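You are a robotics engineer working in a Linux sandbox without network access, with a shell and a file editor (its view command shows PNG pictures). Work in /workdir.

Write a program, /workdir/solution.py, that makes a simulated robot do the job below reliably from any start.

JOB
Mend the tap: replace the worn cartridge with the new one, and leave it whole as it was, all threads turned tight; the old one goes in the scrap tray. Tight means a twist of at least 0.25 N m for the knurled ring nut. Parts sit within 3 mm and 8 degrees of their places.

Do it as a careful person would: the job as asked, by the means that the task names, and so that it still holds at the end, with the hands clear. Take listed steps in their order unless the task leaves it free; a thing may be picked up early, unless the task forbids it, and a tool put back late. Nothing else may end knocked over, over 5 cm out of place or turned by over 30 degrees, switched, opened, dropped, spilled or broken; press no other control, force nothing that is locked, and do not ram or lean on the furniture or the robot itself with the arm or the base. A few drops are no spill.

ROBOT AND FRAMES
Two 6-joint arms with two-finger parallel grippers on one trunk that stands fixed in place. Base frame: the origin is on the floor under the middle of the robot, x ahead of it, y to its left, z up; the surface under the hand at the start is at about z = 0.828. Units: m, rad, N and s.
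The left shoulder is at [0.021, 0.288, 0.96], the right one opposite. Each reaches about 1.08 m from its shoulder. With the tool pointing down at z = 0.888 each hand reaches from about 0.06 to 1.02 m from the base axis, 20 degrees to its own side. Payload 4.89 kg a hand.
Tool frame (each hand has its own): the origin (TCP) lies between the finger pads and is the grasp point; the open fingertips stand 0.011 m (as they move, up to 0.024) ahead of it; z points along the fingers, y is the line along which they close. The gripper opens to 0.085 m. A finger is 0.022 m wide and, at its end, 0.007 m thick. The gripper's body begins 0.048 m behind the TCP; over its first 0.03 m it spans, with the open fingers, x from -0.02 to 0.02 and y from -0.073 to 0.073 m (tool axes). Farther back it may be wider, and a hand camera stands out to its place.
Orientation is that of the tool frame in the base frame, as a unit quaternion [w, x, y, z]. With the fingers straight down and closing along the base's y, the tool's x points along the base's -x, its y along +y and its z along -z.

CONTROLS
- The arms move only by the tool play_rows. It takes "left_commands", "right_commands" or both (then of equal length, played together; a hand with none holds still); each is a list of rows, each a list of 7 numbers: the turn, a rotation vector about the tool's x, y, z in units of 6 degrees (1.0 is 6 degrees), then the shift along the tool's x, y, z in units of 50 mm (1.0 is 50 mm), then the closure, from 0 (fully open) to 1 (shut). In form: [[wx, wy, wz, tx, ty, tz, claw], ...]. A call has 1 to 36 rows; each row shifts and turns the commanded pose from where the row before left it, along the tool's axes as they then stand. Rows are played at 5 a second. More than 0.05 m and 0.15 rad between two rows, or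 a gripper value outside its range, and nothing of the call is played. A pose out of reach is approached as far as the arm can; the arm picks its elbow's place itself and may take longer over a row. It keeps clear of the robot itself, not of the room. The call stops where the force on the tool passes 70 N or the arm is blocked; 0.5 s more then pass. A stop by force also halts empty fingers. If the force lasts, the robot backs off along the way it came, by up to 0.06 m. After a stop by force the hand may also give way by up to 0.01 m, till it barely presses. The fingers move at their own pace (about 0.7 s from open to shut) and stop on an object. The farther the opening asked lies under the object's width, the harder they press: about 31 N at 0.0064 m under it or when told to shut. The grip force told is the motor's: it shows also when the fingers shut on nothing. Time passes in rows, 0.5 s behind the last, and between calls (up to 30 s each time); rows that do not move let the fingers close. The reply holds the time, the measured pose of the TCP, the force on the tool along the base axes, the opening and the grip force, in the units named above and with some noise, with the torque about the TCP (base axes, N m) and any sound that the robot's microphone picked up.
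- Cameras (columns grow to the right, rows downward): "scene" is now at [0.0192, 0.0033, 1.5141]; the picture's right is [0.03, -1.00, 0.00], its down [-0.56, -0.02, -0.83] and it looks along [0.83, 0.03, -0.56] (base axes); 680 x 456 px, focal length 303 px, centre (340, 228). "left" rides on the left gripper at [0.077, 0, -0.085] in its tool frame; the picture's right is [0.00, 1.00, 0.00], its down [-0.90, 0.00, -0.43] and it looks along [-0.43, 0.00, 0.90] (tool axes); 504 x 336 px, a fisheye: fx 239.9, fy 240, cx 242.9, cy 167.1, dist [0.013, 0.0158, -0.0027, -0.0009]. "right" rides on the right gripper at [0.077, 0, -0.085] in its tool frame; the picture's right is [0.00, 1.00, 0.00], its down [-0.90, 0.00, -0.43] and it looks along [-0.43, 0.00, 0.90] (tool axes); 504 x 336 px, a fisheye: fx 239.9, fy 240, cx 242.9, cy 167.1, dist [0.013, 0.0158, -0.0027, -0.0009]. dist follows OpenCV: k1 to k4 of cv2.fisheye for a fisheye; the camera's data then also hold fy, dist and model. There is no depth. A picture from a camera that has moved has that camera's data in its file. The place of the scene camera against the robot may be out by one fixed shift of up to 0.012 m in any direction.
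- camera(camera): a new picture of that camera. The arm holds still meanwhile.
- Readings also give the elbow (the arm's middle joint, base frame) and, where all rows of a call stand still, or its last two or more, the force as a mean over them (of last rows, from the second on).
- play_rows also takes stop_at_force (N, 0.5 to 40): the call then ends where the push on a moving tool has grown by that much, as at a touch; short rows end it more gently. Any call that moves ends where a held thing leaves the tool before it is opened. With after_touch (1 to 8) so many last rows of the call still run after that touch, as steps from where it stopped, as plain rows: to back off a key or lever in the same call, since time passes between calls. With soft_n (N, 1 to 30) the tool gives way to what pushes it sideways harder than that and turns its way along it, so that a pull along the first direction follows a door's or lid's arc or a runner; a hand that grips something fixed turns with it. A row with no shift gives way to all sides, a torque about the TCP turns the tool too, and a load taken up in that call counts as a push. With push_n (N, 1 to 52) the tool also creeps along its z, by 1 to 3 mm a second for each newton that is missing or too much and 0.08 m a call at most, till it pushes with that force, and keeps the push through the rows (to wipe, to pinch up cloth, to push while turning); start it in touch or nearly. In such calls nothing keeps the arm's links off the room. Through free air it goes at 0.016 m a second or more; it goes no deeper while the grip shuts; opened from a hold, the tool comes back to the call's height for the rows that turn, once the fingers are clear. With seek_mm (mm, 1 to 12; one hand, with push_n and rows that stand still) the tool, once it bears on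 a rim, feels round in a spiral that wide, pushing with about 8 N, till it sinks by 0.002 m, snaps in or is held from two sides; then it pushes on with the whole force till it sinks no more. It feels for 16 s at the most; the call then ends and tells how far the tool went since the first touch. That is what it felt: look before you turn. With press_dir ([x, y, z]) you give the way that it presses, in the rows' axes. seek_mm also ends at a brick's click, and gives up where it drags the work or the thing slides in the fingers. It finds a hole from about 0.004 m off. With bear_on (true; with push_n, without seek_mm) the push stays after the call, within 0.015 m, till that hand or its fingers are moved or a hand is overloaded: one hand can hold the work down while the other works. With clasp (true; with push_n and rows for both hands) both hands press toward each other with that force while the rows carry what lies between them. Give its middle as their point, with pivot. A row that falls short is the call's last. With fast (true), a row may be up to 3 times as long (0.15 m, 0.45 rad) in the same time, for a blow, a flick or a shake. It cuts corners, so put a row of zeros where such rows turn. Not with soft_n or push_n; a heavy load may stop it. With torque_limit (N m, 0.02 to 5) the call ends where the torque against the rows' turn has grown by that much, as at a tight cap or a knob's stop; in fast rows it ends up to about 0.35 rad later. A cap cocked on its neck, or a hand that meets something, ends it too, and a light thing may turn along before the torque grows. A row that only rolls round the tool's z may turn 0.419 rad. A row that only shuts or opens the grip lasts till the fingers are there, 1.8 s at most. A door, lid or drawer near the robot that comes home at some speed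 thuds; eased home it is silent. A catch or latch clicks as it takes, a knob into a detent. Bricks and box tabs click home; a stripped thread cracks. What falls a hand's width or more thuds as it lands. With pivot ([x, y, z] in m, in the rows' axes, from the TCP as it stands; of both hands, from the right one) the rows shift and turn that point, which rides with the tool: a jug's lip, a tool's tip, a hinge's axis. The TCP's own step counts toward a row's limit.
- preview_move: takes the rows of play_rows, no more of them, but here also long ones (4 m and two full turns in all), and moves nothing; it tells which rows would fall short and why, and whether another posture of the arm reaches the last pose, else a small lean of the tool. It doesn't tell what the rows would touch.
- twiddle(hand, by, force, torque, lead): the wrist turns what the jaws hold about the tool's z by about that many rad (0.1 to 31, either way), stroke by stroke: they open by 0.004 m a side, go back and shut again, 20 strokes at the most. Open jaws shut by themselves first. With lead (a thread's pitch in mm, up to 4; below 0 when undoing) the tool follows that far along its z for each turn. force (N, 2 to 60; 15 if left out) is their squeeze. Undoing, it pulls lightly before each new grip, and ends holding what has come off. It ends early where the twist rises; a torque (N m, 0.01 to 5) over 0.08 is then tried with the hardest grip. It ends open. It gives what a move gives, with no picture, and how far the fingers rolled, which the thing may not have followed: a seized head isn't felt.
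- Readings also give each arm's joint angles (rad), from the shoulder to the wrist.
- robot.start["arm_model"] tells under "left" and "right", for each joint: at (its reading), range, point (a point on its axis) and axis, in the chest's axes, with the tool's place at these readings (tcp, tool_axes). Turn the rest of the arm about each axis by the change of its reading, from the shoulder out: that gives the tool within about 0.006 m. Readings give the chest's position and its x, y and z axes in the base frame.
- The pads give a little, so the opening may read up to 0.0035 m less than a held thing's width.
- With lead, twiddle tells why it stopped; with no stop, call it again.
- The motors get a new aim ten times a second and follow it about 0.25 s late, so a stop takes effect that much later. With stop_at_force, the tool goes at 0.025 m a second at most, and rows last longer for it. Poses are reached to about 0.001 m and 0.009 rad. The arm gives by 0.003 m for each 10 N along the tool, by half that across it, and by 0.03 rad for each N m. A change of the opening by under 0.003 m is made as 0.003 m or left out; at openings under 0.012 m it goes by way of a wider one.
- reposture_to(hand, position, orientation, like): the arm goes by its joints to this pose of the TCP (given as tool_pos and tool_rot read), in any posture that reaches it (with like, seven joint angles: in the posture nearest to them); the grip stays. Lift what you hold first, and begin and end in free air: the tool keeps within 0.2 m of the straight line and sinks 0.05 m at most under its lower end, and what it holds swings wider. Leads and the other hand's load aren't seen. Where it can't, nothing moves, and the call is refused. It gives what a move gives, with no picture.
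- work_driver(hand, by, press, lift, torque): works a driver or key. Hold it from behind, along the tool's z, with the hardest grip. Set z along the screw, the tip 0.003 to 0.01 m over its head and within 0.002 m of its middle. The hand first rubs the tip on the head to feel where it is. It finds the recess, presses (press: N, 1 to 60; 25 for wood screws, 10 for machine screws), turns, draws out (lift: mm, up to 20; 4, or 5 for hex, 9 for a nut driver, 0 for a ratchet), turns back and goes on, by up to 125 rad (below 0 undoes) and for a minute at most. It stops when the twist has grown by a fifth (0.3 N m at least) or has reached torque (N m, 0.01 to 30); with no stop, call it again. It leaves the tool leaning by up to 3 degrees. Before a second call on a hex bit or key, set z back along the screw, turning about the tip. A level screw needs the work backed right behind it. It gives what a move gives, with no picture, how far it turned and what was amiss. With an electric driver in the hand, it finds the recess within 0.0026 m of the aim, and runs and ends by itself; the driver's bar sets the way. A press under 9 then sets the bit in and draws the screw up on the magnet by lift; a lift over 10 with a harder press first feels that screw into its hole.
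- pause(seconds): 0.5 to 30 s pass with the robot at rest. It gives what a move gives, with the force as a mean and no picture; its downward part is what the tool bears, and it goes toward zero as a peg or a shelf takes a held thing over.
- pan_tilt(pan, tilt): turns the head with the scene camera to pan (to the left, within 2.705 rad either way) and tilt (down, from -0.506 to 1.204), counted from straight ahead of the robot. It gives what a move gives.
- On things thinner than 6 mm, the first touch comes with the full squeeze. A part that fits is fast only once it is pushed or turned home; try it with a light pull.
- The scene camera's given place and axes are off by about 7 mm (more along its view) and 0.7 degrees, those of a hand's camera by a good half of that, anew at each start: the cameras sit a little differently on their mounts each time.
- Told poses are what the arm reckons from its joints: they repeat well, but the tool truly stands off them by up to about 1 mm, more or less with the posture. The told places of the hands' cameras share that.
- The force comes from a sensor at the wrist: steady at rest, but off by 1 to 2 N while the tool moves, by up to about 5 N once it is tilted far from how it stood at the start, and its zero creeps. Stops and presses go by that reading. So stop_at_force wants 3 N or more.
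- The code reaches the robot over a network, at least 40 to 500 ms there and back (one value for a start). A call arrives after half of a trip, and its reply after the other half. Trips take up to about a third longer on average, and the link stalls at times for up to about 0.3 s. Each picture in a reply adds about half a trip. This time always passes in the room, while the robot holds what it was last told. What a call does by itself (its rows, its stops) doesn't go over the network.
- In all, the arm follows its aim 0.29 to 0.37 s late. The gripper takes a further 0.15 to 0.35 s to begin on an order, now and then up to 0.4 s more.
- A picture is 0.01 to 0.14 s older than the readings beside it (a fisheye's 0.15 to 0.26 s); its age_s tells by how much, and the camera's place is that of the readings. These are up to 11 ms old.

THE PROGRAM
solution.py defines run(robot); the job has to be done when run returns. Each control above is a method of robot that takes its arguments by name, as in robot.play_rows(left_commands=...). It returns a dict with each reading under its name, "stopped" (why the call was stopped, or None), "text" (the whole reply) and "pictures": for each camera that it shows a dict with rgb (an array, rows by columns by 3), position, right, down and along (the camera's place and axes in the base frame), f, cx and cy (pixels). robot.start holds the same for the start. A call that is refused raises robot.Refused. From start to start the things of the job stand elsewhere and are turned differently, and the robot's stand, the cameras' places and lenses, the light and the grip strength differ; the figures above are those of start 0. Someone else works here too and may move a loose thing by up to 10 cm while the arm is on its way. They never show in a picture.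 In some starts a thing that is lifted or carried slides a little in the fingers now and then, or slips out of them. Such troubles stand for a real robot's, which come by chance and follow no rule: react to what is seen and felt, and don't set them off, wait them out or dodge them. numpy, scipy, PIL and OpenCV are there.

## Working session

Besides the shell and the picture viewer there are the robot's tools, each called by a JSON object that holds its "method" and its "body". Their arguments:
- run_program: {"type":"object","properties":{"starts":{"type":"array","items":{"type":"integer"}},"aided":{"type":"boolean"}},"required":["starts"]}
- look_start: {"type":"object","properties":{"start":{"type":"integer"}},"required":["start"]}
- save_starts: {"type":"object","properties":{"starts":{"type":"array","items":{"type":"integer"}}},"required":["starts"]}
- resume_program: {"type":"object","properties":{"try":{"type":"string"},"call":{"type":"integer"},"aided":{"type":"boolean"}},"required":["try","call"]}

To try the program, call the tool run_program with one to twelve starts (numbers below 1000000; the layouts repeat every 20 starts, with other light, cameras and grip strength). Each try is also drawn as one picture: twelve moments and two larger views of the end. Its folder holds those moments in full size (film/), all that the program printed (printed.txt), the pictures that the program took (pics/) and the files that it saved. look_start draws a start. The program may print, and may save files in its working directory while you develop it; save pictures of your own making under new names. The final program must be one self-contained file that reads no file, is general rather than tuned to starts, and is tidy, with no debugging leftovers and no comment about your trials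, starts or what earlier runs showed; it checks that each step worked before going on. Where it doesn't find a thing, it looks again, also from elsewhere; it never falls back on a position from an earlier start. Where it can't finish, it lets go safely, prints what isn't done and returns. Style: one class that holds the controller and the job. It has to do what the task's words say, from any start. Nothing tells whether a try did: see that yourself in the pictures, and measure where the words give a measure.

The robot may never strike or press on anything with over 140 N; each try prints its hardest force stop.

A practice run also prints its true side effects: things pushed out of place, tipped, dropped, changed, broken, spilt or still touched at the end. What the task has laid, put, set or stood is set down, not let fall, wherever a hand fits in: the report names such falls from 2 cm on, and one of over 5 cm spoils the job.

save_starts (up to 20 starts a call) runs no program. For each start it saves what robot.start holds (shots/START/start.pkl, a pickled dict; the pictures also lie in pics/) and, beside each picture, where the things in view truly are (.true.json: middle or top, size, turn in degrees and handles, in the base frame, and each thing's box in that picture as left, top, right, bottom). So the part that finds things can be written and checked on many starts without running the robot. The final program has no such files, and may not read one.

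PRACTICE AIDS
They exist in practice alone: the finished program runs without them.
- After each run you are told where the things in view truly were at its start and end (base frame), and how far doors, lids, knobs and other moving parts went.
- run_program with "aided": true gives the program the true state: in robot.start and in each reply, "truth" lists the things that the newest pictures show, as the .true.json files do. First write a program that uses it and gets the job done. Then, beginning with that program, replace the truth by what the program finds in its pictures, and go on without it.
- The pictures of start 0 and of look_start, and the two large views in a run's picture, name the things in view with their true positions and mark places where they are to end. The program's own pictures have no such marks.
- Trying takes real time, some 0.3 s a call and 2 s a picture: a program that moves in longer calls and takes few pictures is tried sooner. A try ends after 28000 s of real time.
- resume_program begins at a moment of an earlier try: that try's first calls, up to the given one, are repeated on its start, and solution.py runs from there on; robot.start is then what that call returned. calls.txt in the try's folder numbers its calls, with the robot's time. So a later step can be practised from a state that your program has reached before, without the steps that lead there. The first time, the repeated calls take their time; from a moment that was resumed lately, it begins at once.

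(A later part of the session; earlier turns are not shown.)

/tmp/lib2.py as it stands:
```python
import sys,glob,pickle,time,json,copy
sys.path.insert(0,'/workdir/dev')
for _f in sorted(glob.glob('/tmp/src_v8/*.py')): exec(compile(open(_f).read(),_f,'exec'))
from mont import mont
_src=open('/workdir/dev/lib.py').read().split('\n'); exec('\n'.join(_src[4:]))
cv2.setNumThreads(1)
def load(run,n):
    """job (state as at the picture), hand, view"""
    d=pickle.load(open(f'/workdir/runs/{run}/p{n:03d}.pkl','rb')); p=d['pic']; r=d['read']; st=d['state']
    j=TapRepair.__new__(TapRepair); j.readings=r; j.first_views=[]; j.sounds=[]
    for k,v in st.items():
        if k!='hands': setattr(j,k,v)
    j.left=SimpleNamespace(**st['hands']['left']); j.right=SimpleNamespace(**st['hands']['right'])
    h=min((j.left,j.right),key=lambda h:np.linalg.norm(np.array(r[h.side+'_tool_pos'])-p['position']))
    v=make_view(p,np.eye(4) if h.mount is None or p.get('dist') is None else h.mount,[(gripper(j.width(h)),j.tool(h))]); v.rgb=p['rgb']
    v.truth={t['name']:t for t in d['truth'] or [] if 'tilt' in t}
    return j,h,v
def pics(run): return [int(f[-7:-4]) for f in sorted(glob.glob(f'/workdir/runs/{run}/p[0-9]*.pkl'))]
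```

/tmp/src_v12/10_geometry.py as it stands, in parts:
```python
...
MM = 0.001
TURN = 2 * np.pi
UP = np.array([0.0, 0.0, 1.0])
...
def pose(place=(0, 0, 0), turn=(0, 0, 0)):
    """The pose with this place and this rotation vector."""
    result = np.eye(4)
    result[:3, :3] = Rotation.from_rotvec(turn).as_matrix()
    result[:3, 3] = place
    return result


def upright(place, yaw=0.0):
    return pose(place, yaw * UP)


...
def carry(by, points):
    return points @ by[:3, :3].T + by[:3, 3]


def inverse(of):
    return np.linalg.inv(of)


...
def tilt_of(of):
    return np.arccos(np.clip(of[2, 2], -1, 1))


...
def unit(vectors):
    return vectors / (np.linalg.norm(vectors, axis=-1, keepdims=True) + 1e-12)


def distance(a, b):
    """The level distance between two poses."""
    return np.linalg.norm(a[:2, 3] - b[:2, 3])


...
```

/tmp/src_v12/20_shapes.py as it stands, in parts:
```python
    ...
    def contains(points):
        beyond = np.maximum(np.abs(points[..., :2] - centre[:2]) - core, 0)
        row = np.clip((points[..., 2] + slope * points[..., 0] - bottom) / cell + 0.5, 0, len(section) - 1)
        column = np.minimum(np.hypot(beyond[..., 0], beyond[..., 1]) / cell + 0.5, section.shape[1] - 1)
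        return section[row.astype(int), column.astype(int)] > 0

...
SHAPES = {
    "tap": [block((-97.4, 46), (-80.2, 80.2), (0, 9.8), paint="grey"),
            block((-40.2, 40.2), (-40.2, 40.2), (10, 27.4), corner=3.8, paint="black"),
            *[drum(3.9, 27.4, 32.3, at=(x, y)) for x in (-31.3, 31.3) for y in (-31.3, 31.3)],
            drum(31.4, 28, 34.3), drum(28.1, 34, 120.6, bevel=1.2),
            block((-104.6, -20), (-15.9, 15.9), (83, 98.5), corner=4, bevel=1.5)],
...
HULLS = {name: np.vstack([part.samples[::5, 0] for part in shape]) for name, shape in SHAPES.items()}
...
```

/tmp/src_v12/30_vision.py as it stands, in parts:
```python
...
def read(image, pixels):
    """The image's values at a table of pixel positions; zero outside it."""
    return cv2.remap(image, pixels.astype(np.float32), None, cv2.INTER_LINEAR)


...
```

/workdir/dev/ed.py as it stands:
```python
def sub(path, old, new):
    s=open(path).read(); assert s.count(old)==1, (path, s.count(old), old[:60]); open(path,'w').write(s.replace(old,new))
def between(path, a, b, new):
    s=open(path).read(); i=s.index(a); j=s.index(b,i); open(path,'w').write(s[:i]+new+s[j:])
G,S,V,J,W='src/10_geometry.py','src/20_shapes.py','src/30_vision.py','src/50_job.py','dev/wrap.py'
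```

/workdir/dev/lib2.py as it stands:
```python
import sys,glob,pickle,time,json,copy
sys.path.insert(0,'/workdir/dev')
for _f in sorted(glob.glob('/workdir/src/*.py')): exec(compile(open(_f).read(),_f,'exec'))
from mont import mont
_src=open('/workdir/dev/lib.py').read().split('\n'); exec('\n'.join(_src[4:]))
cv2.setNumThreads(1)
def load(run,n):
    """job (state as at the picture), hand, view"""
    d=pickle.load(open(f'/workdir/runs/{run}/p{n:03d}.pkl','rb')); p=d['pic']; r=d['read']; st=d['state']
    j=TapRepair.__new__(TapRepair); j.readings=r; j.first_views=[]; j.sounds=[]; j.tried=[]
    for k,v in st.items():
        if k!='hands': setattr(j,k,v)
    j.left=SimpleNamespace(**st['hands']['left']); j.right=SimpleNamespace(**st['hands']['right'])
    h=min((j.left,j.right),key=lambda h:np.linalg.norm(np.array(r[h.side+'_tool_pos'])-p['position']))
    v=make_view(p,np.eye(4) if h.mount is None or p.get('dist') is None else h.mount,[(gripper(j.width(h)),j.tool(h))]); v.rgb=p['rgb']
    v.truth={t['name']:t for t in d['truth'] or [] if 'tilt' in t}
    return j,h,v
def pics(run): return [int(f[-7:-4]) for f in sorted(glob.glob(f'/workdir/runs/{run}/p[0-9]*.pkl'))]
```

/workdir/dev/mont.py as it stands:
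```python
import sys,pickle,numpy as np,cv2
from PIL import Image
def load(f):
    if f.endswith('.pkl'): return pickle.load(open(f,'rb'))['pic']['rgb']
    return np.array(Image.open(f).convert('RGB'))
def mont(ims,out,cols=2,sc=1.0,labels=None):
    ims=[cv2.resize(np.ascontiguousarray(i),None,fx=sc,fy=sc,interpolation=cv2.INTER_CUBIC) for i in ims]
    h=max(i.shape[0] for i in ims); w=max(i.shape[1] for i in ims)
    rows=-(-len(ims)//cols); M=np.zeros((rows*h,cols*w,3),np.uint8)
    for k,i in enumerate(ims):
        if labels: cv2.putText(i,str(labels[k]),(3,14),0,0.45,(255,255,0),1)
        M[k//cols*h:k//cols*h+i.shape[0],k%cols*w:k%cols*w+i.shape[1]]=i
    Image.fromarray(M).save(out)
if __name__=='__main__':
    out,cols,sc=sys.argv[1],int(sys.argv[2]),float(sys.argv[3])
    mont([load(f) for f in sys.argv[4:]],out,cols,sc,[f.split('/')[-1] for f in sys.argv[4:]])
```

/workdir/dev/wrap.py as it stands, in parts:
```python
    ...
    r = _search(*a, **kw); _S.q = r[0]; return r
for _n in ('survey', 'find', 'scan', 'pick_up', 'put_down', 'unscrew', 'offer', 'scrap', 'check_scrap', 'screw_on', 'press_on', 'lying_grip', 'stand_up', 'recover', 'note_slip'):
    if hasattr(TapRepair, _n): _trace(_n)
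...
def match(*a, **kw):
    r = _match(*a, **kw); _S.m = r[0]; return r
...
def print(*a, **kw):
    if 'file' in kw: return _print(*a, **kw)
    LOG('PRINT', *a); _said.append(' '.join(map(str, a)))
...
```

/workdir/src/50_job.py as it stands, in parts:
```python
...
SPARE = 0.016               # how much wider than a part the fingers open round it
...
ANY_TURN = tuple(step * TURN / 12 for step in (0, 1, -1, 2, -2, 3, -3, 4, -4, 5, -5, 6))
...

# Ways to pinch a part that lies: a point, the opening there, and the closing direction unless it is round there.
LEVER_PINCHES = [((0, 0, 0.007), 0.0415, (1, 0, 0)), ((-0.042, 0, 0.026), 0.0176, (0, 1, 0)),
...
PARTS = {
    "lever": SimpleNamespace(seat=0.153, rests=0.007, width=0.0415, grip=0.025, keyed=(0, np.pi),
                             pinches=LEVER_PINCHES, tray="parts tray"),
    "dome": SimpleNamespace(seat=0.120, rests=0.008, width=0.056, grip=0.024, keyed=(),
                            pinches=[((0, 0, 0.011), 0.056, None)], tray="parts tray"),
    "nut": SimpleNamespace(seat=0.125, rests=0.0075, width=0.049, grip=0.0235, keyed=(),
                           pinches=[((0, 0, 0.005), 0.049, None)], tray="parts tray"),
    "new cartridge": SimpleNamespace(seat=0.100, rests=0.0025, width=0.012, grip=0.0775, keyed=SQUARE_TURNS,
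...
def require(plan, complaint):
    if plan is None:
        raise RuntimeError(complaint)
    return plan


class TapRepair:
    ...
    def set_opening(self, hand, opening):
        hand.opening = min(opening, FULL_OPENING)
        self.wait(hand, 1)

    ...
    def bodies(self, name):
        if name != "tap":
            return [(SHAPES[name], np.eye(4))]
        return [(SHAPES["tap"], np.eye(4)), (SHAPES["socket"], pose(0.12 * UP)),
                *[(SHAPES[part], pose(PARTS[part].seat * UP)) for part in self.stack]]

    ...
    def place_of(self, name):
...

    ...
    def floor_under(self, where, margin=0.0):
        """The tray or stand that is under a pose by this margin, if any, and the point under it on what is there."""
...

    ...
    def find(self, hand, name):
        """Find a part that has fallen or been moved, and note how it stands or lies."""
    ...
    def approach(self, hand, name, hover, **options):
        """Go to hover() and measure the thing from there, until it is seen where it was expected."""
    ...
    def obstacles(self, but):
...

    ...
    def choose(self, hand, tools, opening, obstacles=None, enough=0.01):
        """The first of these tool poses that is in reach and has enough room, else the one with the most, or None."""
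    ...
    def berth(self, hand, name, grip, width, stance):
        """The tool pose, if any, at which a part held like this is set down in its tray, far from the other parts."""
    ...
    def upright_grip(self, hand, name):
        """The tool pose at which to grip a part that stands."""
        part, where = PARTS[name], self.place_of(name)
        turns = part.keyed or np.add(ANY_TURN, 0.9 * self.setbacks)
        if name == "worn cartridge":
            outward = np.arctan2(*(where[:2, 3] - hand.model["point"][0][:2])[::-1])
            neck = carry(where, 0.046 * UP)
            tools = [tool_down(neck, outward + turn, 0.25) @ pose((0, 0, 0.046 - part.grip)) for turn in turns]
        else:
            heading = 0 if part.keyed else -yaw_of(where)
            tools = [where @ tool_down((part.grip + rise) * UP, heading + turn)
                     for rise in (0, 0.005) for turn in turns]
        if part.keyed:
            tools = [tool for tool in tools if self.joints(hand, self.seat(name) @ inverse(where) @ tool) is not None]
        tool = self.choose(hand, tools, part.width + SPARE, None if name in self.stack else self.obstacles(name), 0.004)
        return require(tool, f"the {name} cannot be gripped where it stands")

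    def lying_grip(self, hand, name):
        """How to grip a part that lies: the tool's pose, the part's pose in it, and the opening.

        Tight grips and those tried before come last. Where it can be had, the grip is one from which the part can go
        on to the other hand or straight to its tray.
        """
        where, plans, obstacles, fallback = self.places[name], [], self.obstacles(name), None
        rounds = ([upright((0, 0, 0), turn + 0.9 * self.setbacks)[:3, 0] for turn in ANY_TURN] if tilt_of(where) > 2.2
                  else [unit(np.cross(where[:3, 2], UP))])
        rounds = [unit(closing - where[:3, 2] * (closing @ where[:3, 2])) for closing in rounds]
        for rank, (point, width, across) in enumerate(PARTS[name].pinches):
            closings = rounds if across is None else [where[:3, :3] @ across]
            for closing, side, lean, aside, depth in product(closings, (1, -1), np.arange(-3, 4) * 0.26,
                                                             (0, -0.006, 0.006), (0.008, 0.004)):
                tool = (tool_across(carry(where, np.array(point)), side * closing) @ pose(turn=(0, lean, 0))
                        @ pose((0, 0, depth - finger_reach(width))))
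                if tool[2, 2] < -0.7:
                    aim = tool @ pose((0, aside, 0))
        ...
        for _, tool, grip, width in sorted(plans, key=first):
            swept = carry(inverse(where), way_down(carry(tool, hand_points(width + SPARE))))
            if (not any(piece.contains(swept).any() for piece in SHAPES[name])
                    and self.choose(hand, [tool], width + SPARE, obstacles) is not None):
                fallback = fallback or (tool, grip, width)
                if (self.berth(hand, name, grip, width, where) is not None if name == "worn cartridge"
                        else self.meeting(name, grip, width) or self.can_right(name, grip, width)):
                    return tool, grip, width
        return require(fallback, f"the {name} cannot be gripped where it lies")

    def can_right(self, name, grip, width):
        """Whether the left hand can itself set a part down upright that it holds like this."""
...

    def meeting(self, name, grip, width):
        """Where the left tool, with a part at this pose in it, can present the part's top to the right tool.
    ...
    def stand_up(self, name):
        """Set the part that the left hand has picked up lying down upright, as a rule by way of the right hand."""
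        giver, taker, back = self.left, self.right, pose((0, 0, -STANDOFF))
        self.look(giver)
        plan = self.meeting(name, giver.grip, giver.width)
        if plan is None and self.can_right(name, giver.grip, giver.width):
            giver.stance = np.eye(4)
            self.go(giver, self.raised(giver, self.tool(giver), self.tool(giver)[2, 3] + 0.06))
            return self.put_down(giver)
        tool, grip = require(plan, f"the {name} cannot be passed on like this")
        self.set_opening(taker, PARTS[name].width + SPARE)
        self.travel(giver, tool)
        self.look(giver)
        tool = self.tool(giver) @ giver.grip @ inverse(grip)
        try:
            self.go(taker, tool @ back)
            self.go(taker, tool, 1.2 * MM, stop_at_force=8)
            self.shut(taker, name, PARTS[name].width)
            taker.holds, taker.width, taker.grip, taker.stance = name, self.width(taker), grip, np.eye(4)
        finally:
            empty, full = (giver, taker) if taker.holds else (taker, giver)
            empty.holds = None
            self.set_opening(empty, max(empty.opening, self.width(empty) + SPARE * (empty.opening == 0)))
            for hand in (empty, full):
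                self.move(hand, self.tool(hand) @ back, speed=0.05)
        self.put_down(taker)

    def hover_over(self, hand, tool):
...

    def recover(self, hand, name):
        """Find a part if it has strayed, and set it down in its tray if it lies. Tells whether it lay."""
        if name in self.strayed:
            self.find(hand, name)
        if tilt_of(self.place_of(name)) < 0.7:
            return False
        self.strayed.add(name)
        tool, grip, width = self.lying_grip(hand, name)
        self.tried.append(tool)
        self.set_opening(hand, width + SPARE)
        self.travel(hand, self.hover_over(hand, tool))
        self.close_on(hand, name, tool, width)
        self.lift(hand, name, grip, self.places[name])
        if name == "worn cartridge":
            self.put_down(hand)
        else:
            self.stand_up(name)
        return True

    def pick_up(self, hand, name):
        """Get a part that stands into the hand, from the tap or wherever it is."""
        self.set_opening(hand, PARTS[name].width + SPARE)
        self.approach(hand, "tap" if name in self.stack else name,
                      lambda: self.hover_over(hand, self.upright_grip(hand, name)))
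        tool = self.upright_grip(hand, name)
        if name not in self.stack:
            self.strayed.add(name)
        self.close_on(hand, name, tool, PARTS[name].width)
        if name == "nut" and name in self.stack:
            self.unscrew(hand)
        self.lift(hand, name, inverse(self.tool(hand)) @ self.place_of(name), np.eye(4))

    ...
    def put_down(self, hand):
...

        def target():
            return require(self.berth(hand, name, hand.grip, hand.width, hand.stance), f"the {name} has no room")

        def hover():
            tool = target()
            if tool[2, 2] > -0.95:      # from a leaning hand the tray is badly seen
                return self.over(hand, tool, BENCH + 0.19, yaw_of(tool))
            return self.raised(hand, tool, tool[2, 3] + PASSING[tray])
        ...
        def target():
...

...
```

{"method": "run_program", "body": {"starts": [2010,2011,2012,2013,2014,2015,2016,2017,2018,2019]}}

```text
start 2010: the program ran to its end; ended at 725 s after 334 calls; force stops 0; side effects: none; picture: runs/048_start2010/film.png
truly, at the start (base frame, m): spare mixer tap middle [0.579, -0.041, 0.895], turned -65.0 degrees; new cartridge middle [0.528, 0.145, 0.868], turned 158.0 degrees; cover dome middle [0.607, -0.028, 0.964], turned -65.0 degrees; tap lever middle [0.578, -0.042, 0.999], turned -65.0 degrees; scrap tray top [0.508, -0.296, 0.832], turned -82.0 degrees; tap parts tray middle [0.554, 0.247, 0.834], turned -86.0 degrees; scrap tray middle [0.508, -0.296, 0.843], turned -82.0 degrees; measuring jug middle [0.79, 0.27, 0.9], turned 110.0 degrees; rechargeable battery middle [0.73, -0.25, 0.853], turned -80.0 degrees; rechargeable battery middle [0.75, -0.215, 0.853], turned -80.0 degrees; battery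 tester test button middle [0.746, -0.334, 0.851], slid to -0.0 (shut 0.0, open 0.003); silver ring middle [0.73, -0.09, 0.832], turned -90.0 degrees; reading glasses middle [0.76, 0.05, 0.849], turned -78.0 degrees
truly, at the end (base frame, m): spare mixer tap middle [0.579, -0.041, 0.895], turned -65.0 degrees; cover dome middle [0.607, -0.028, 0.964], turned -65.0 degrees; tap lever middle [0.578, -0.041, 0.999], turned -65.0 degrees; worn cartridge middle [0.51, -0.299, 0.868], turned -52.0 degrees; scrap tray top [0.508, -0.296, 0.832], turned -82.0 degrees; mixer tap leaflet middle [0.576, 0.698, 0.961], turned -87.0 degrees
truly, parts that move: battery tester test button slides from 0 (shut) to 3 (open) mm: -0 at the start, -0 to -0 on the way, -0 at the end; ultraviolet box lid turns from 0 (shut) to 100 (open) degrees: -0 at the start, -0 to -0 on the way, -0 at the end; ultraviolet box start button slides from 0 (shut) to 3 (open) mm: -0 at the start, -0 to -0 on the way, -0 at the end; top centre bench drawer slides from 0 (shut) to 380 (open) mm: 0 at the start, 0 to 0 on the way, 0 at the end; wax warmer heat dial turns from 0 (shut) to 180 (open) degrees: 0 at the start, 0 to 0 on the way, 0 at the end; middle centre bench drawer slides from 0 (shut) to 380 (open) mm: 0 at the start, 0 to 0 on the way, 0 at the end; ultrasonic cleaner start button slides from 0 (shut) to 3 (open) mm: -0 at the start, -0 to -0 on the way, -0 at the end; top right bench drawer slides from 0 (shut) to 380 (open) mm: 0 at the start, 0 to 0 on the way, 0 at the end
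The ring nut is tight at 0.42 N m.
The tap is mended.

start 2011: the program ran to its end; ended at 661 s after 339 calls; force stops 0; side effects: none; picture: runs/048_start2011/film.png
truly, at the start (base frame, m): spare mixer tap middle [0.504, -0.056, 0.895], turned -117.0 degrees; new cartridge middle [0.484, 0.132, 0.868], turned 77.0 degrees; cover dome middle [0.532, -0.069, 0.964], turned -117.0 degrees; tap lever middle [0.503, -0.055, 0.999], turned -117.0 degrees; scrap tray top [0.546, -0.292, 0.832], turned -82.0 degrees; scrap tray middle [0.546, -0.292, 0.843], turned -82.0 degrees; rechargeable battery middle [0.68, -0.25, 0.853], turned -80.0 degrees; battery tester test button middle [0.696, -0.334, 0.851], slid to -0.0 (shut 0.0, open 0.003); rechargeable battery middle [0.7, -0.215, 0.853], turned -80.0 degrees; tap parts tray middle [0.512, 0.208, 0.834], turned -94.0 degrees; battery tester middle [0.73, -0.33, 0.848], turned -84.0 degrees
truly, at the end (base frame, m): spare mixer tap middle [0.504, -0.056, 0.895], turned -117.0 degrees; cover dome middle [0.532, -0.069, 0.964], turned -117.0 degrees; tap lever middle [0.502, -0.055, 0.999], turned -116.0 degrees; worn cartridge middle [0.548, -0.29, 0.868], turned -113.0 degrees; scrap tray top [0.546, -0.292, 0.832], turned -82.0 degrees; mixer tap leaflet middle [0.531, 0.653, 0.961], turned -90.0 degrees
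truly, parts that move: battery tester test button slides from 0 (shut) to 3 (open) mm: -0 at the start, -0 to -0 on the way, -0 at the end; ultraviolet box lid turns from 0 (shut) to 100 (open) degrees: -0 at the start, -0 to -0 on the way, -0 at the end; ultraviolet box start button slides from 0 (shut) to 3 (open) mm: -0 at the start, -0 to -0 on the way, -0 at the end; top centre bench drawer slides from 0 (shut) to 380 (open) mm: 0 at the start, 0 to 0 on the way, 0 at the end; wax warmer heat dial turns from 0 (shut) to 180 (open) degrees: 0 at the start, 0 to 0 on the way, 0 at the end; scent diffuser mist button slides from 0 (shut) to 3 (open) mm: -0 at the start, -0 to -0 on the way, -0 at the end; middle centre bench drawer slides from 0 (shut) to 380 (open) mm: 0 at the start, 0 to 0 on the way, 0 at the end; top right bench drawer slides from 0 (shut) to 380 (open) mm: 0 at the start, 0 to 0 on the way, 0 at the end
The ring nut is tight at 0.48 N m.
The tap is mended.

start 2012: the program ran to its end; ended at 691 s after 336 calls; force stops 0; side effects: none; picture: runs/048_start2012/film.png
truly, at the start (base frame, m): spare mixer tap middle [0.613, 0.008, 0.895], turned -71.0 degrees; new cartridge middle [0.595, 0.217, 0.868], turned 36.0 degrees; cover dome middle [0.642, 0.018, 0.964], turned -71.0 degrees; tap lever middle [0.611, 0.008, 0.999], turned -71.0 degrees; scrap tray top [0.597, -0.205, 0.832], turned -122.0 degrees; tap parts tray middle [0.614, 0.29, 0.834], turned -90.0 degrees; scrap tray middle [0.597, -0.205, 0.843], turned -122.0 degrees
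truly, at the end (base frame, m): spare mixer tap middle [0.613, 0.008, 0.895], turned -71.0 degrees; cover dome middle [0.642, 0.018, 0.964], turned -68.0 degrees; tap lever middle [0.611, 0.008, 0.999], turned -72.0 degrees; worn cartridge middle [0.595, -0.207, 0.868], turned -62.0 degrees; scrap tray top [0.597, -0.205, 0.832], turned -122.0 degrees
truly, parts that move: battery tester test button slides from 0 (shut) to 3 (open) mm: -0 at the start, -0 to -0 on the way, -0 at the end; ultraviolet box lid turns from 0 (shut) to 100 (open) degrees: -0 at the start, -0 to -0 on the way, -0 at the end; top right bench drawer slides from 0 (shut) to 380 (open) mm: 0 at the start, 0 to 0 on the way, 0 at the end; top centre bench drawer slides from 0 (shut) to 380 (open) mm: 0 at the start, 0 to 0 on the way, 0 at the end; wax warmer heat dial turns from 0 (shut) to 180 (open) degrees: 0 at the start, 0 to 0 on the way, 0 at the end; middle centre bench drawer slides from 0 (shut) to 380 (open) mm: 0 at the start, 0 to 0 on the way, 0 at the end
The ring nut is tight at 0.49 N m.
The tap is mended.

start 2013: the program ran to its end; ended at 272 s after 120 calls; force stops 0; side effects: none; picture: runs/048_start2013/film.png
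truly, at the start (base frame, m): spare mixer tap middle [0.525, -0.046, 0.895], turned -88.0 degrees; new cartridge middle [0.606, 0.16, 0.868], turned -132.0 degrees; cover dome middle [0.556, -0.045, 0.964], turned -88.0 degrees; tap lever middle [0.524, -0.046, 0.999], turned -88.0 degrees; scrap tray top [0.578, -0.284, 0.832], turned -101.0 degrees; scrap tray middle [0.578, -0.284, 0.843], turned -101.0 degrees; tap parts tray middle [0.56, 0.258, 0.834], turned -93.0 degrees; rechargeable battery middle [0.73, -0.25, 0.853], turned -80.0 degrees; reading glasses middle [0.76, 0.05, 0.849], turned -78.0 degrees; battery tester test button middle [0.746, -0.334, 0.851], slid to -0.0 (shut 0.0, open 0.003); rechargeable battery middle [0.75, -0.215, 0.853], turned -80.0 degrees
truly, at the end (base frame, m): spare mixer tap middle [0.525, -0.046, 0.895], turned -88.0 degrees; new cartridge middle [0.606, 0.16, 0.868], turned -132.0 degrees; cover dome middle [0.556, -0.045, 0.964], turned -88.0 degrees; tap lever middle [0.608, 0.082, 0.845], turned 47.0 degrees; worn cartridge middle [0.554, -0.045, 0.964], turned -88.0 degrees; scrap tray top [0.578, -0.284, 0.832], turned -101.0 degrees; mixer tap leaflet middle [0.561, 0.729, 0.961], turned -87.0 degrees
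truly, parts that move: battery tester test button slides from 0 (shut) to 3 (open) mm: -0 at the start, -0 to -0 on the way, -0 at the end; ultraviolet box lid turns from 0 (shut) to 100 (open) degrees: -0 at the start, -0 to -0 on the way, -0 at the end; ultraviolet box start button slides from 0 (shut) to 3 (open) mm: -0 at the start, -0 to -0 on the way, -0 at the end; wax warmer heat dial turns from 0 (shut) to 180 (open) degrees: 0 at the start, 0 to 0 on the way, 0 at the end; top centre bench drawer slides from 0 (shut) to 380 (open) mm: 0 at the start, 0 to 0 on the way, 0 at the end; ultrasonic cleaner start button slides from 0 (shut) to 3 (open) mm: -0 at the start, -0 to -0 on the way, -0 at the end; scent diffuser mist button slides from 0 (shut) to 3 (open) mm: -0 at the start, -0 to -0 on the way, -0 at the end
Trouble while trying to take off the lever: the lever slipped out of the fingers
Trouble while trying to take off the lever: the lever cannot be gripped where it stands
Trouble while trying to take off the lever: the lever cannot be gripped where it stands
Trouble while trying to take off the lever: the lever cannot be gripped where it stands
Trouble while trying to take off the lever: the lever cannot be gripped where it stands
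Trouble while trying to take off the lever: the lever cannot be gripped where it stands
Trouble while trying to take off the lever: the lever cannot be gripped where it stands
Trouble while trying to take off the lever: the lever cannot be gripped where it stands
Trouble while trying to take off the lever: the lever cannot be gripped where it stands
Trouble while trying to take off the lever: the lever cannot be gripped where it stands
Not done: take off the lever; take off the dome; take off the ring nut; put the worn cartridge in the scrap tray; put in the new cartridge; screw the ring nut tight; press on the dome; press on the lever; check the scrap tray

start 2014: the program ran to its end; ended at 745 s after 343 calls; force stops 0; side effects: none; picture: runs/048_start2014/film.png
truly, at the start (base frame, m): spare mixer tap middle [0.612, -0.063, 0.895], turned -67.0 degrees; new cartridge middle [0.64, 0.149, 0.868], turned -55.0 degrees; cover dome middle [0.641, -0.051, 0.964], turned -67.0 degrees; tap lever middle [0.611, -0.063, 0.999], turned -67.0 degrees; scrap tray top [0.591, -0.298, 0.832], turned -72.0 degrees; scrap tray middle [0.591, -0.298, 0.843], turned -72.0 degrees; battery tester test button middle [0.796, -0.334, 0.851], slid to -0.0 (shut 0.0, open 0.003); rechargeable battery middle [0.78, -0.25, 0.853], turned -80.0 degrees; tap parts tray middle [0.62, 0.225, 0.834], turned -93.0 degrees; ultraviolet box lid middle [0.834, -0.53, 0.885], turned to -0.0 degrees (shut 0.0, open 100.0); rechargeable battery middle [0.8, -0.215, 0.853], turned -80.0 degrees; battery tester middle [0.83, -0.33, 0.848], turned -84.0 degrees; ultraviolet box middle [0.816, -0.53, 0.853], turned -90.0 degrees; ultraviolet box start button middle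 [0.763, -0.61, 0.861], slid to -0.0 (shut 0.0, open 0.003)
truly, at the end (base frame, m): spare mixer tap middle [0.613, -0.062, 0.895], turned -67.0 degrees; cover dome middle [0.641, -0.051, 0.964], turned -68.0 degrees; tap lever middle [0.611, -0.063, 0.999], turned -67.0 degrees; worn cartridge middle [0.592, -0.298, 0.868], turned -72.0 degrees; scrap tray top [0.591, -0.298, 0.832], turned -72.0 degrees; mixer tap leaflet middle [0.604, 0.65, 0.961], turned -89.0 degrees
truly, parts that move: battery tester test button slides from 0 (shut) to 3 (open) mm: -0 at the start, -0 to -0 on the way, -0 at the end; ultraviolet box lid turns from 0 (shut) to 100 (open) degrees: -0 at the start, -0 to -0 on the way, -0 at the end; ultraviolet box start button slides from 0 (shut) to 3 (open) mm: -0 at the start, -0 to -0 on the way, -0 at the end; scent diffuser mist button slides from 0 (shut) to 3 (open) mm: -0 at the start, -0 to -0 on the way, -0 at the end; top right bench drawer slides from 0 (shut) to 380 (open) mm: 0 at the start, 0 to 0 on the way, 0 at the end; top centre bench drawer slides from 0 (shut) to 380 (open) mm: 0 at the start, 0 to 0 on the way, 0 at the end; wax warmer heat dial turns from 0 (shut) to 180 (open) degrees: 0 at the start, 0 to 0 on the way, 0 at the end; middle centre bench drawer slides from 0 (shut) to 380 (open) mm: 0 at the start, 0 to 0 on the way, 0 at the end
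The ring nut is tight at 0.42 N m.
The tap is mended.

start 2015: the program ran to its end; ended at 689 s after 339 calls; force stops 0; side effects: none; picture: runs/048_start2015/film.png
truly, at the start (base frame, m): spare mixer tap middle [0.543, 0.042, 0.895], turned -113.0 degrees; new cartridge middle [0.575, 0.265, 0.868], turned -19.0 degrees; cover dome middle [0.572, 0.03, 0.964], turned -113.0 degrees; tap lever middle [0.542, 0.042, 0.999], turned -113.0 degrees; scrap tray top [0.547, -0.194, 0.832], turned -104.0 degrees; scrap tray middle [0.547, -0.194, 0.843], turned -104.0 degrees; rechargeable battery middle [0.73, -0.15, 0.853], turned -80.0 degrees; rechargeable battery middle [0.75, -0.115, 0.853], turned -80.0 degrees
truly, at the end (base frame, m): spare mixer tap middle [0.543, 0.042, 0.895], turned -113.0 degrees; cover dome middle [0.572, 0.03, 0.964], turned -113.0 degrees; tap lever middle [0.542, 0.043, 0.999], turned -113.0 degrees; worn cartridge middle [0.547, -0.193, 0.868], turned -104.0 degrees; scrap tray top [0.547, -0.194, 0.832], turned -104.0 degrees; mixer tap leaflet middle [0.554, 0.782, 0.961], turned -92.0 degrees
truly, parts that move: battery tester test button slides from 0 (shut) to 3 (open) mm: -0 at the start, -0 to -0 on the way, -0 at the end; scent diffuser mist button slides from 0 (shut) to 3 (open) mm: -0 at the start, -0 to -0 on the way, -0 at the end; ultraviolet box lid turns from 0 (shut) to 100 (open) degrees: -0 at the start, -0 to -0 on the way, -0 at the end; ultraviolet box start button slides from 0 (shut) to 3 (open) mm: -0 at the start, -0 to -0 on the way, -0 at the end; top right bench drawer slides from 0 (shut) to 380 (open) mm: 0 at the start, 0 to 0 on the way, 0 at the end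; top centre bench drawer slides from 0 (shut) to 380 (open) mm: 0 at the start, 0 to 0 on the way, 0 at the end; wax warmer heat dial turns from 0 (shut) to 180 (open) degrees: 0 at the start, 0 to 0 on the way, 0 at the end; middle centre bench drawer slides from 0 (shut) to 380 (open) mm: 0 at the start, 0 to 0 on the way, 0 at the end
The ring nut is tight at 0.48 N m.
The tap is mended.

start 2016: the program ran to its end; ended at 753 s after 334 calls; force stops 0; side effects: none; picture: runs/048_start2016/film.png
truly, at the start (base frame, m): spare mixer tap middle [0.559, 0.025, 0.895], turned -88.0 degrees; new cartridge middle [0.498, 0.203, 0.868], turned -92.0 degrees; cover dome middle [0.59, 0.026, 0.964], turned -88.0 degrees; tap lever middle [0.557, 0.025, 0.999], turned -88.0 degrees; scrap tray top [0.548, -0.219, 0.832], turned -86.0 degrees; scrap tray middle [0.548, -0.219, 0.843], turned -86.0 degrees; rechargeable battery middle [0.73, -0.2, 0.853], turned -80.0 degrees; tap parts tray middle [0.553, 0.281, 0.834], turned -92.0 degrees; rechargeable battery middle [0.75, -0.165, 0.853], turned -80.0 degrees; battery tester test button middle [0.746, -0.284, 0.851], slid to -0.0 (shut 0.0, open 0.003); battery tester middle [0.78, -0.28, 0.848], turned -84.0 degrees; silver ring middle [0.73, -0.04, 0.832], turned -90.0 degrees
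truly, at the end (base frame, m): spare mixer tap middle [0.559, 0.025, 0.895], turned -88.0 degrees; cover dome middle [0.59, 0.026, 0.964], turned -87.0 degrees; tap lever middle [0.557, 0.025, 0.999], turned -87.0 degrees; worn cartridge middle [0.549, -0.218, 0.868], turned -87.0 degrees; scrap tray top [0.548, -0.219, 0.832], turned -86.0 degrees; mixer tap leaflet middle [0.56, 0.718, 0.961], turned -95.0 degrees
truly, parts that move: battery tester test button slides from 0 (shut) to 3 (open) mm: -0 at the start, -0 to -0 on the way, -0 at the end; ultraviolet box lid turns from 0 (shut) to 100 (open) degrees: -0 at the start, -0 to -0 on the way, -0 at the end; top right bench drawer slides from 0 (shut) to 380 (open) mm: 0 at the start, 0 to 0 on the way, 0 at the end; ultraviolet box start button slides from 0 (shut) to 3 (open) mm: -0 at the start, -0 to -0 on the way, -0 at the end; top centre bench drawer slides from 0 (shut) to 380 (open) mm: 0 at the start, 0 to 0 on the way, 0 at the end; wax warmer heat dial turns from 0 (shut) to 180 (open) degrees: 0 at the start, 0 to 0 on the way, 0 at the end; middle centre bench drawer slides from 0 (shut) to 380 (open) mm: 0 at the start, 0 to 0 on the way, 0 at the end
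The ring nut is tight at 0.43 N m.
The tap is mended.

start 2017: the program ran to its end; ended at 738 s after 335 calls; force stops 0; side effects: none; picture: runs/048_start2017/film.png
truly, at the start (base frame, m): spare mixer tap middle [0.612, -0.028, 0.895], turned -46.0 degrees; new cartridge middle [0.612, 0.165, 0.868], turned 142.0 degrees; cover dome middle [0.634, -0.007, 0.964], turned -46.0 degrees; tap lever middle [0.611, -0.03, 0.999], turned -46.0 degrees; scrap tray top [0.592, -0.284, 0.832], turned -90.0 degrees; tap parts tray middle [0.598, 0.247, 0.834], turned -92.0 degrees
truly, at the end (base frame, m): spare mixer tap middle [0.612, -0.029, 0.895], turned -46.0 degrees; cover dome middle [0.634, -0.007, 0.964], turned -42.0 degrees; tap lever middle [0.611, -0.03, 0.999], turned -46.0 degrees; worn cartridge middle [0.592, -0.284, 0.868], turned -60.0 degrees; scrap tray top [0.592, -0.284, 0.832], turned -90.0 degrees
truly, parts that move: battery tester test button slides from 0 (shut) to 3 (open) mm: -0 at the start, -0 to -0 on the way, -0 at the end; ultraviolet box lid turns from 0 (shut) to 100 (open) degrees: -0 at the start, -0 to -0 on the way, -0 at the end; ultraviolet box start button slides from 0 (shut) to 3 (open) mm: -0 at the start, -0 to -0 on the way, -0 at the end; top right bench drawer slides from 0 (shut) to 380 (open) mm: 0 at the start, 0 to 0 on the way, 0 at the end; top centre bench drawer slides from 0 (shut) to 380 (open) mm: 0 at the start, 0 to 0 on the way, 0 at the end; wax warmer heat dial turns from 0 (shut) to 180 (open) degrees: 0 at the start, 0 to 0 on the way, 0 at the end; middle centre bench drawer slides from 0 (shut) to 380 (open) mm: 0 at the start, 0 to 0 on the way, 0 at the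 end; ultrasonic cleaner start button slides from 0 (shut) to 3 (open) mm: -0 at the start, -0 to -0 on the way, -0 at the end
The ring nut is tight at 0.46 N m.
The tap is mended.

start 2018: the program ran to its end; ended at 709 s after 344 calls; force stops 0; side effects: none; picture: runs/048_start2018/film.png
truly, at the start (base frame, m): spare mixer tap middle [0.732, 0.045, 0.895], turned -103.0 degrees; new cartridge middle [0.647, 0.239, 0.868], turned -127.0 degrees; cover dome middle [0.762, 0.038, 0.964], turned -103.0 degrees; tap lever middle [0.73, 0.045, 0.999], turned -103.0 degrees; scrap tray top [0.775, -0.183, 0.832], turned -79.0 degrees; tap parts tray middle [0.7, 0.343, 0.834], turned -95.0 degrees
truly, at the end (base frame, m): spare mixer tap middle [0.732, 0.045, 0.895], turned -103.0 degrees; cover dome middle [0.762, 0.038, 0.964], turned -103.0 degrees; tap lever middle [0.73, 0.045, 0.999], turned -102.0 degrees; worn cartridge middle [0.777, -0.183, 0.868], turned -110.0 degrees; scrap tray top [0.775, -0.183, 0.832], turned -79.0 degrees
truly, parts that move: battery tester test button slides from 0 (shut) to 3 (open) mm: -0 at the start, -0 to -0 on the way, -0 at the end; scent diffuser mist button slides from 0 (shut) to 3 (open) mm: -0 at the start, -0 to -0 on the way, -0 at the end; ultraviolet box lid turns from 0 (shut) to 100 (open) degrees: -0 at the start, -0 to -0 on the way, -0 at the end; top centre bench drawer slides from 0 (shut) to 380 (open) mm: 0 at the start, 0 to 0 on the way, 0 at the end; wax warmer heat dial turns from 0 (shut) to 180 (open) degrees: 0 at the start, 0 to 0 on the way, 0 at the end; middle centre bench drawer slides from 0 (shut) to 380 (open) mm: 0 at the start, 0 to 0 on the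 way, 0 at the end; top right bench drawer slides from 0 (shut) to 380 (open) mm: 0 at the start, 0 to 0 on the way, 0 at the end; electric toothbrush power button slides from 0 (shut) to 3 (open) mm: -0 at the start, -0 to -0 on the way, -0 at the end
The ring nut is tight at 0.53 N m.
The tap is mended.

start 2019: the program ran to its end; ended at 940 s after 425 calls; force stops 0; side effects: none; picture: runs/048_start2019/film.png
truly, at the start (base frame, m): spare mixer tap middle [0.653, 0.095, 0.895], turned -80.0 degrees; new cartridge middle [0.756, 0.247, 0.868], turned -6.0 degrees; cover dome middle [0.683, 0.101, 0.964], turned -80.0 degrees; tap lever middle [0.651, 0.095, 0.999], turned -80.0 degrees; scrap tray top [0.652, -0.159, 0.832], turned -63.0 degrees
truly, at the end (base frame, m): spare mixer tap middle [0.653, 0.095, 0.895], turned -80.0 degrees; cover dome middle [0.683, 0.1, 0.964], turned -79.0 degrees; tap lever middle [0.651, 0.097, 0.999], turned -84.0 degrees; worn cartridge middle [0.65, -0.159, 0.868], turned -89.0 degrees; scrap tray top [0.652, -0.159, 0.832], turned -63.0 degrees
truly, parts that move: battery tester test button slides from 0 (shut) to 3 (open) mm: -0 at the start, -0 to -0 on the way, -0 at the end; ultraviolet box lid turns from 0 (shut) to 100 (open) degrees: -0 at the start, -0 to -0 on the way, -0 at the end; top right bench drawer slides from 0 (shut) to 380 (open) mm: 0 at the start, 0 to 0 on the way, 0 at the end; wax warmer heat dial turns from 0 (shut) to 180 (open) degrees: 0 at the start, 0 to 0 on the way, 0 at the end; top centre bench drawer slides from 0 (shut) to 380 (open) mm: 0 at the start, 0 to 0 on the way, 0 at the end; middle centre bench drawer slides from 0 (shut)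 to 380 (open) mm: 0 at the start, 0 to 0 on the way, 0 at the end; ultrasonic cleaner start button slides from 0 (shut) to 3 (open) mm: -0 at the start, -0 to -0 on the way, -0 at the end
Trouble while trying to take off the ring nut: the nut slid in the fingers
Trouble while trying to take off the ring nut: the nut does not come free
The ring nut is tight at 0.43 N m.
Trouble while trying to press on the lever: the lever slipped out of the fingers
The tap is mended.
```

```bash
cd /workdir && ls runs/048_start2013/pics | grep png | tail -12 | tr '\n' ' '; tail -25 runs/048_start2013/calls.txt | tr '\n' ';'; python dev/mont.py view/a.png 2 1.3 $(ls runs/048_start2013/pics/*left.png | tail -6)
```

```text
059_left.png 063_left.png 066_left.png 070_left.png 075_left.png 094_left.png 100_left.png 106_left.png 112_left.png 118_left.png 124_left.png 130_left.png 96 213.3 s play_rows;97 217.2 s play_rows;98 222.3 s play_rows;99 223.4 s play_rows;100 223.5 s camera;101 224.9 s play_rows;102 228.6 s play_rows;103 233.6 s play_rows;104 234.7 s play_rows;105 234.8 s camera;106 251.4 s play_rows;107 254.3 s play_rows;108 255.2 s play_rows;109 257.7 s play_rows;110 258.6 s play_rows;111 259.6 s play_rows;112 260.5 s play_rows;113 261.4 s play_rows;114 262.3 s play_rows;115 263.3 s play_rows;116 264.2 s play_rows;117 265.7 s play_rows;118 270.3 s play_rows;119 271.2 s play_rows;120 272.1 s play_rows;
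```

View /workdir/view/a.png

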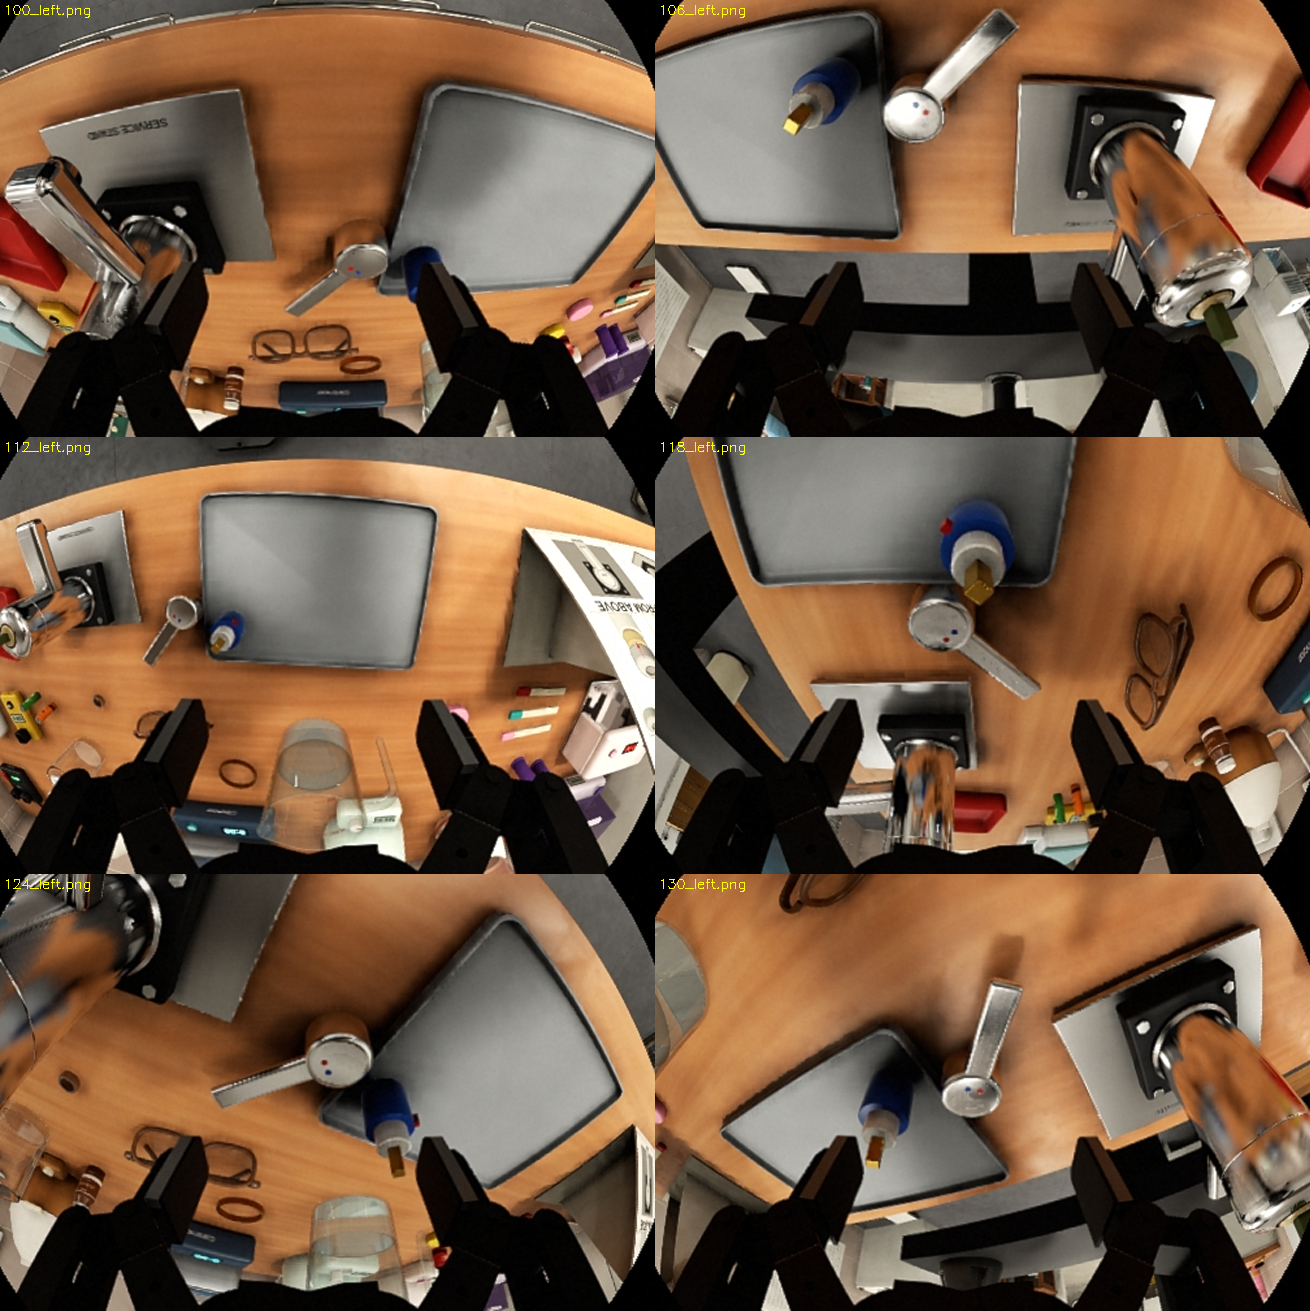

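```bash
cd /workdir && export OMP_NUM_THREADS=1 OPENBLAS_NUM_THREADS=1 && cat > /tmp/e.py <<'E'
exec(open('dev/ed.py').read())
sub(J,'''        """The tool pose at which to grip a part that stands."""''','''        """The tool pose, if any, at which to grip a part that stands so that it can be fitted in that grip."""''')
sub(J,'''        tool = self.choose(hand, tools, part.width + SPARE, None if name in self.stack else self.obstacles(name), 0.004)
        return require(tool, f"the {name} cannot be gripped where it stands")
''','''        return self.choose(hand, tools, part.width + SPARE, None if name in self.stack else self.obstacles(name), 0.004)
''')
sub(J,'''    def lying_grip(self, hand, name):
        """How to grip a part that lies: the tool's pose, the part's pose in it, and the opening.
''','''    def any_grip(self, hand, name):
        """How to grip a part that lies or is hemmed in: the tool's pose, the part's pose in it, and the opening.
''')
sub(J,'''        rounds = ([upright((0, 0, 0), turn + 0.9 * self.setbacks)[:3, 0] for turn in ANY_TURN] if tilt_of(where) > 2.2
                  else [unit(np.cross(where[:3, 2], UP))])
''','''        rounds = ([unit(np.cross(where[:3, 2], UP))] if 0.7 < tilt_of(where) < 2.2
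                  else [upright((0, 0, 0), turn + 0.9 * self.setbacks)[:3, 0] for turn in ANY_TURN])
''')
sub(J,'''f"the {name} cannot be gripped where it lies")''','''f"the {name} cannot be gripped where it is")''')
sub(J,'''        """Find a part if it has strayed, and set it down in its tray if it lies. Tells whether it lay."""
        if name in self.strayed:
            self.find(hand, name)
        if tilt_of(self.place_of(name)) < 0.7:
            return False
        self.strayed.add(name)
        tool, grip, width = self.lying_grip(hand, name)
''','''        """Find a part if it has strayed. If it lies or is hemmed in, set it down in its tray, and tell so."""
        if name in self.strayed:
            self.find(hand, name)
        if name in self.stack or (tilt_of(self.places[name]) < 0.7 and self.upright_grip(hand, name) is not None):
            return False
        self.strayed.add(name)
        tool, grip, width = self.any_grip(hand, name)
''')
sub(J,'''        self.set_opening(hand, PARTS[name].width + SPARE)
        self.approach(hand, "tap" if name in self.stack else name,
                      lambda: self.hover_over(hand, self.upright_grip(hand, name)))
        tool = self.upright_grip(hand, name)
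''','''        def target():
            return require(self.upright_grip(hand, name), f"the {name} cannot be gripped where it stands")

        self.set_opening(hand, PARTS[name].width + SPARE)
        self.approach(hand, "tap" if name in self.stack else name, lambda: self.hover_over(hand, target()))
        tool = target()
''')
sub(J,'''        """Set the part that the left hand has picked up lying down upright, as a rule by way of the right hand."""''','''        """Set the part that the left hand holds askew down upright, as a rule by way of the right hand."""''')
sub(J,'''# Ways to pinch a part that lies: a point''','''# Ways to pinch a part wherever it is: a point''')
sub(J,'''pinches=[((0, 0, 0.011), 0.056, None)], tray''','''pinches=[((0, 0, z), 0.056, None) for z in (0.011, 0.019)], tray''')
sub(J,'''pinches=[((0, 0, 0.005), 0.049, None)], tray''','''pinches=[((0, 0, z), 0.049, None) for z in (0.005, 0.014)], tray''')
sub(W,"'lying_grip'","'any_grip'")
E
python /tmp/e.py && cat > dev/t13.py <<'E'
exec(open('/workdir/dev/lib2.py').read())
import collections,re
rng=np.random.default_rng(int(sys.argv[1])); C=collections.Counter()
runs=sorted(glob.glob('/workdir/runs/04[67]_*')); t0=time.time()
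while time.time()-t0<float(sys.argv[2]):
    run=rng.choice(runs).split('/')[-1]
    n=[int(m[1]) for l in open(f'runs/{run}/log.txt') if (m:=re.match(r'\s*(\d+) t.*= measure nut True',l))][0]
    j,h,v=load(run,n); j.strayed=set(); j.setbacks=1
    name=rng.choice(['lever','lever','dome','nut','new cartridge','worn cartridge'])
    if name=='worn cartridge': j.stack=[]
    hand=j.right if name=='worn cartridge' else j.left
    a,b=j.places['tap'][:3,3],j.places[PARTS[name].tray][:3,3]
    p=a+rng.uniform(0,1.2)*(b-a)+rng.normal(0,.05,3)*[1,1,0]
    w=upright(j.floor_under(pose(p))[1],rng.uniform(0,TURN))
    pts=carry(w,np.vstack([HULLS[name]]+[q.cloud for q in SHAPES[name]]))
    hi=pts[pts[:,2]>w[2,3]+.001]
    things=[t for t in j.places if t!=name]
    if any(q.contains(carry(inverse(j.places[t]@wi),hi)).any() for t in things for sh,wi in j.bodies(t) for q in sh): continue
    if any(distance(w,j.places[t])<.035 for t in things if 'tray' not in t): continue
    j.places[name]=w
    if j.upright_grip(hand,name) is not None: C[name,'usual']+=1; continue
    t=time.time()
    try:
        tool,grip,width=j.any_grip(hand,name)
        how=('berth' if j.berth(hand,name,grip,width,w) is not None else 'fallback') if name=='worn cartridge' else 'meet' if j.meeting(name,grip,width) else 'direct' if j.can_right(name,grip,width) else 'fallback'
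        info='w%.0f lean %.0f'%(width/MM,np.degrees(np.arccos(-tool[2,2])))
    except RuntimeError: how='NONE'; info=''
    C[name,how]+=1
    print(run,name,how,info,carry(inverse(j.places['tap']),w[:3,3])/MM,'%.0fs'%(time.time()-t),flush=True)
print(sorted(C.items()))
E
python dev/t13.py 1 150 > /tmp/a1.txt & python dev/t13.py 2 150 > /tmp/a2.txt; wait; cat /tmp/a1.txt /tmp/a2.txt | sed 's/np.str_//g' | sort -k2,3 | cut -c1-420 | awk 'NR<60 || /^\[/'
```

```text
047_start235 nut direct w49 lean 45 [-79.01 -26.57  10.  ] 4s
047_start238 worn cartridge berth w9 lean 0 [-58.3  -21.54  10.  ] 4sTraceback (most recent call last):
  File "/workdir/dev/t13.py", line 24, in <module>
    tool,grip,width=j.any_grip(hand,name)
                    ~~~~~~~~~~^^^^^^^^^^^
  File "/workdir/src/50_job.py", line 598, in any_grip
    tool = (tool_across(carry(where, np.array(point)), side * closing) @ pose(turn=(0, lean, 0))
            ~~~~~~~~~~~^^^^^^^^^^^^^^^^^^^^^^^^^^^^^^^^^^^^^^^^^^^^^^^
  File "/workdir/src/10_geometry.py", line 76, in tool_across
    return pose(place, rotation_vector(np.c_[np.cross(closing, along), closing, along]))
                       ~~~~~~~~~~~~~~~^^^^^^^^^^^^^^^^^^^^^^^^^^^^^^^^^^^^^^^^^^^^^^^^^
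  File "/workdir/src/10_geometry.py", line 52, in rotation_vector
    return Rotation.from_matrix(matrix[:3, :3]).as_rotvec()
           ~~~~~~~~~~~~~~~~~~~~^^^^^^^^^^^^^^^^
  File "scipy/spatial/transform/_rotation.pyx", line 1143, in scipy.spatial.transform._rotation.Rotation.from_matrix
ValueError: Non-positive determinant (left-handed or null coordinate frame) in rotation matrix 0: [[-0.  0.  0.]
 [ 0.  0.  0.]
 [ 0.  1. -0.]].
Traceback (most recent call last):
  File "/workdir/dev/t13.py", line 24, in <module>
    tool,grip,width=j.any_grip(hand,name)
                    ~~~~~~~~~~^^^^^^^^^^^
  File "/workdir/src/50_job.py", line 598, in any_grip
    tool = (tool_across(carry(where, np.array(point)), side * closing) @ pose(turn=(0, lean, 0))
            ~~~~~~~~~~~^^^^^^^^^^^^^^^^^^^^^^^^^^^^^^^^^^^^^^^^^^^^^^^
  File "/workdir/src/10_geometry.py", line 76, in tool_across
    return pose(place, rotation_vector(np.c_[np.cross(closing, along), closing, along]))
                       ~~~~~~~~~~~~~~~^^^^^^^^^^^^^^^^^^^^^^^^^^^^^^^^^^^^^^^^^^^^^^^^^
  File "/workdir/src/10_geometry.py", line 52, in rotation_vector
    return Rotation.from_matrix(matrix[:3, :3]).as_rotvec()
           ~~~~~~~~~~~~~~~~~~~~^^^^^^^^^^^^^^^^
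  File "scipy/spatial/transform/_rotation.pyx", line 1143, in scipy.spatial.transform._rotation.Rotation.from_matrix
ValueError: Non-positive determinant (left-handed or null coordinate frame) in rotation matrix 0: [[0. 0. 0.]
 [0. 0. 0.]
 [0. 1. 0.]].
```

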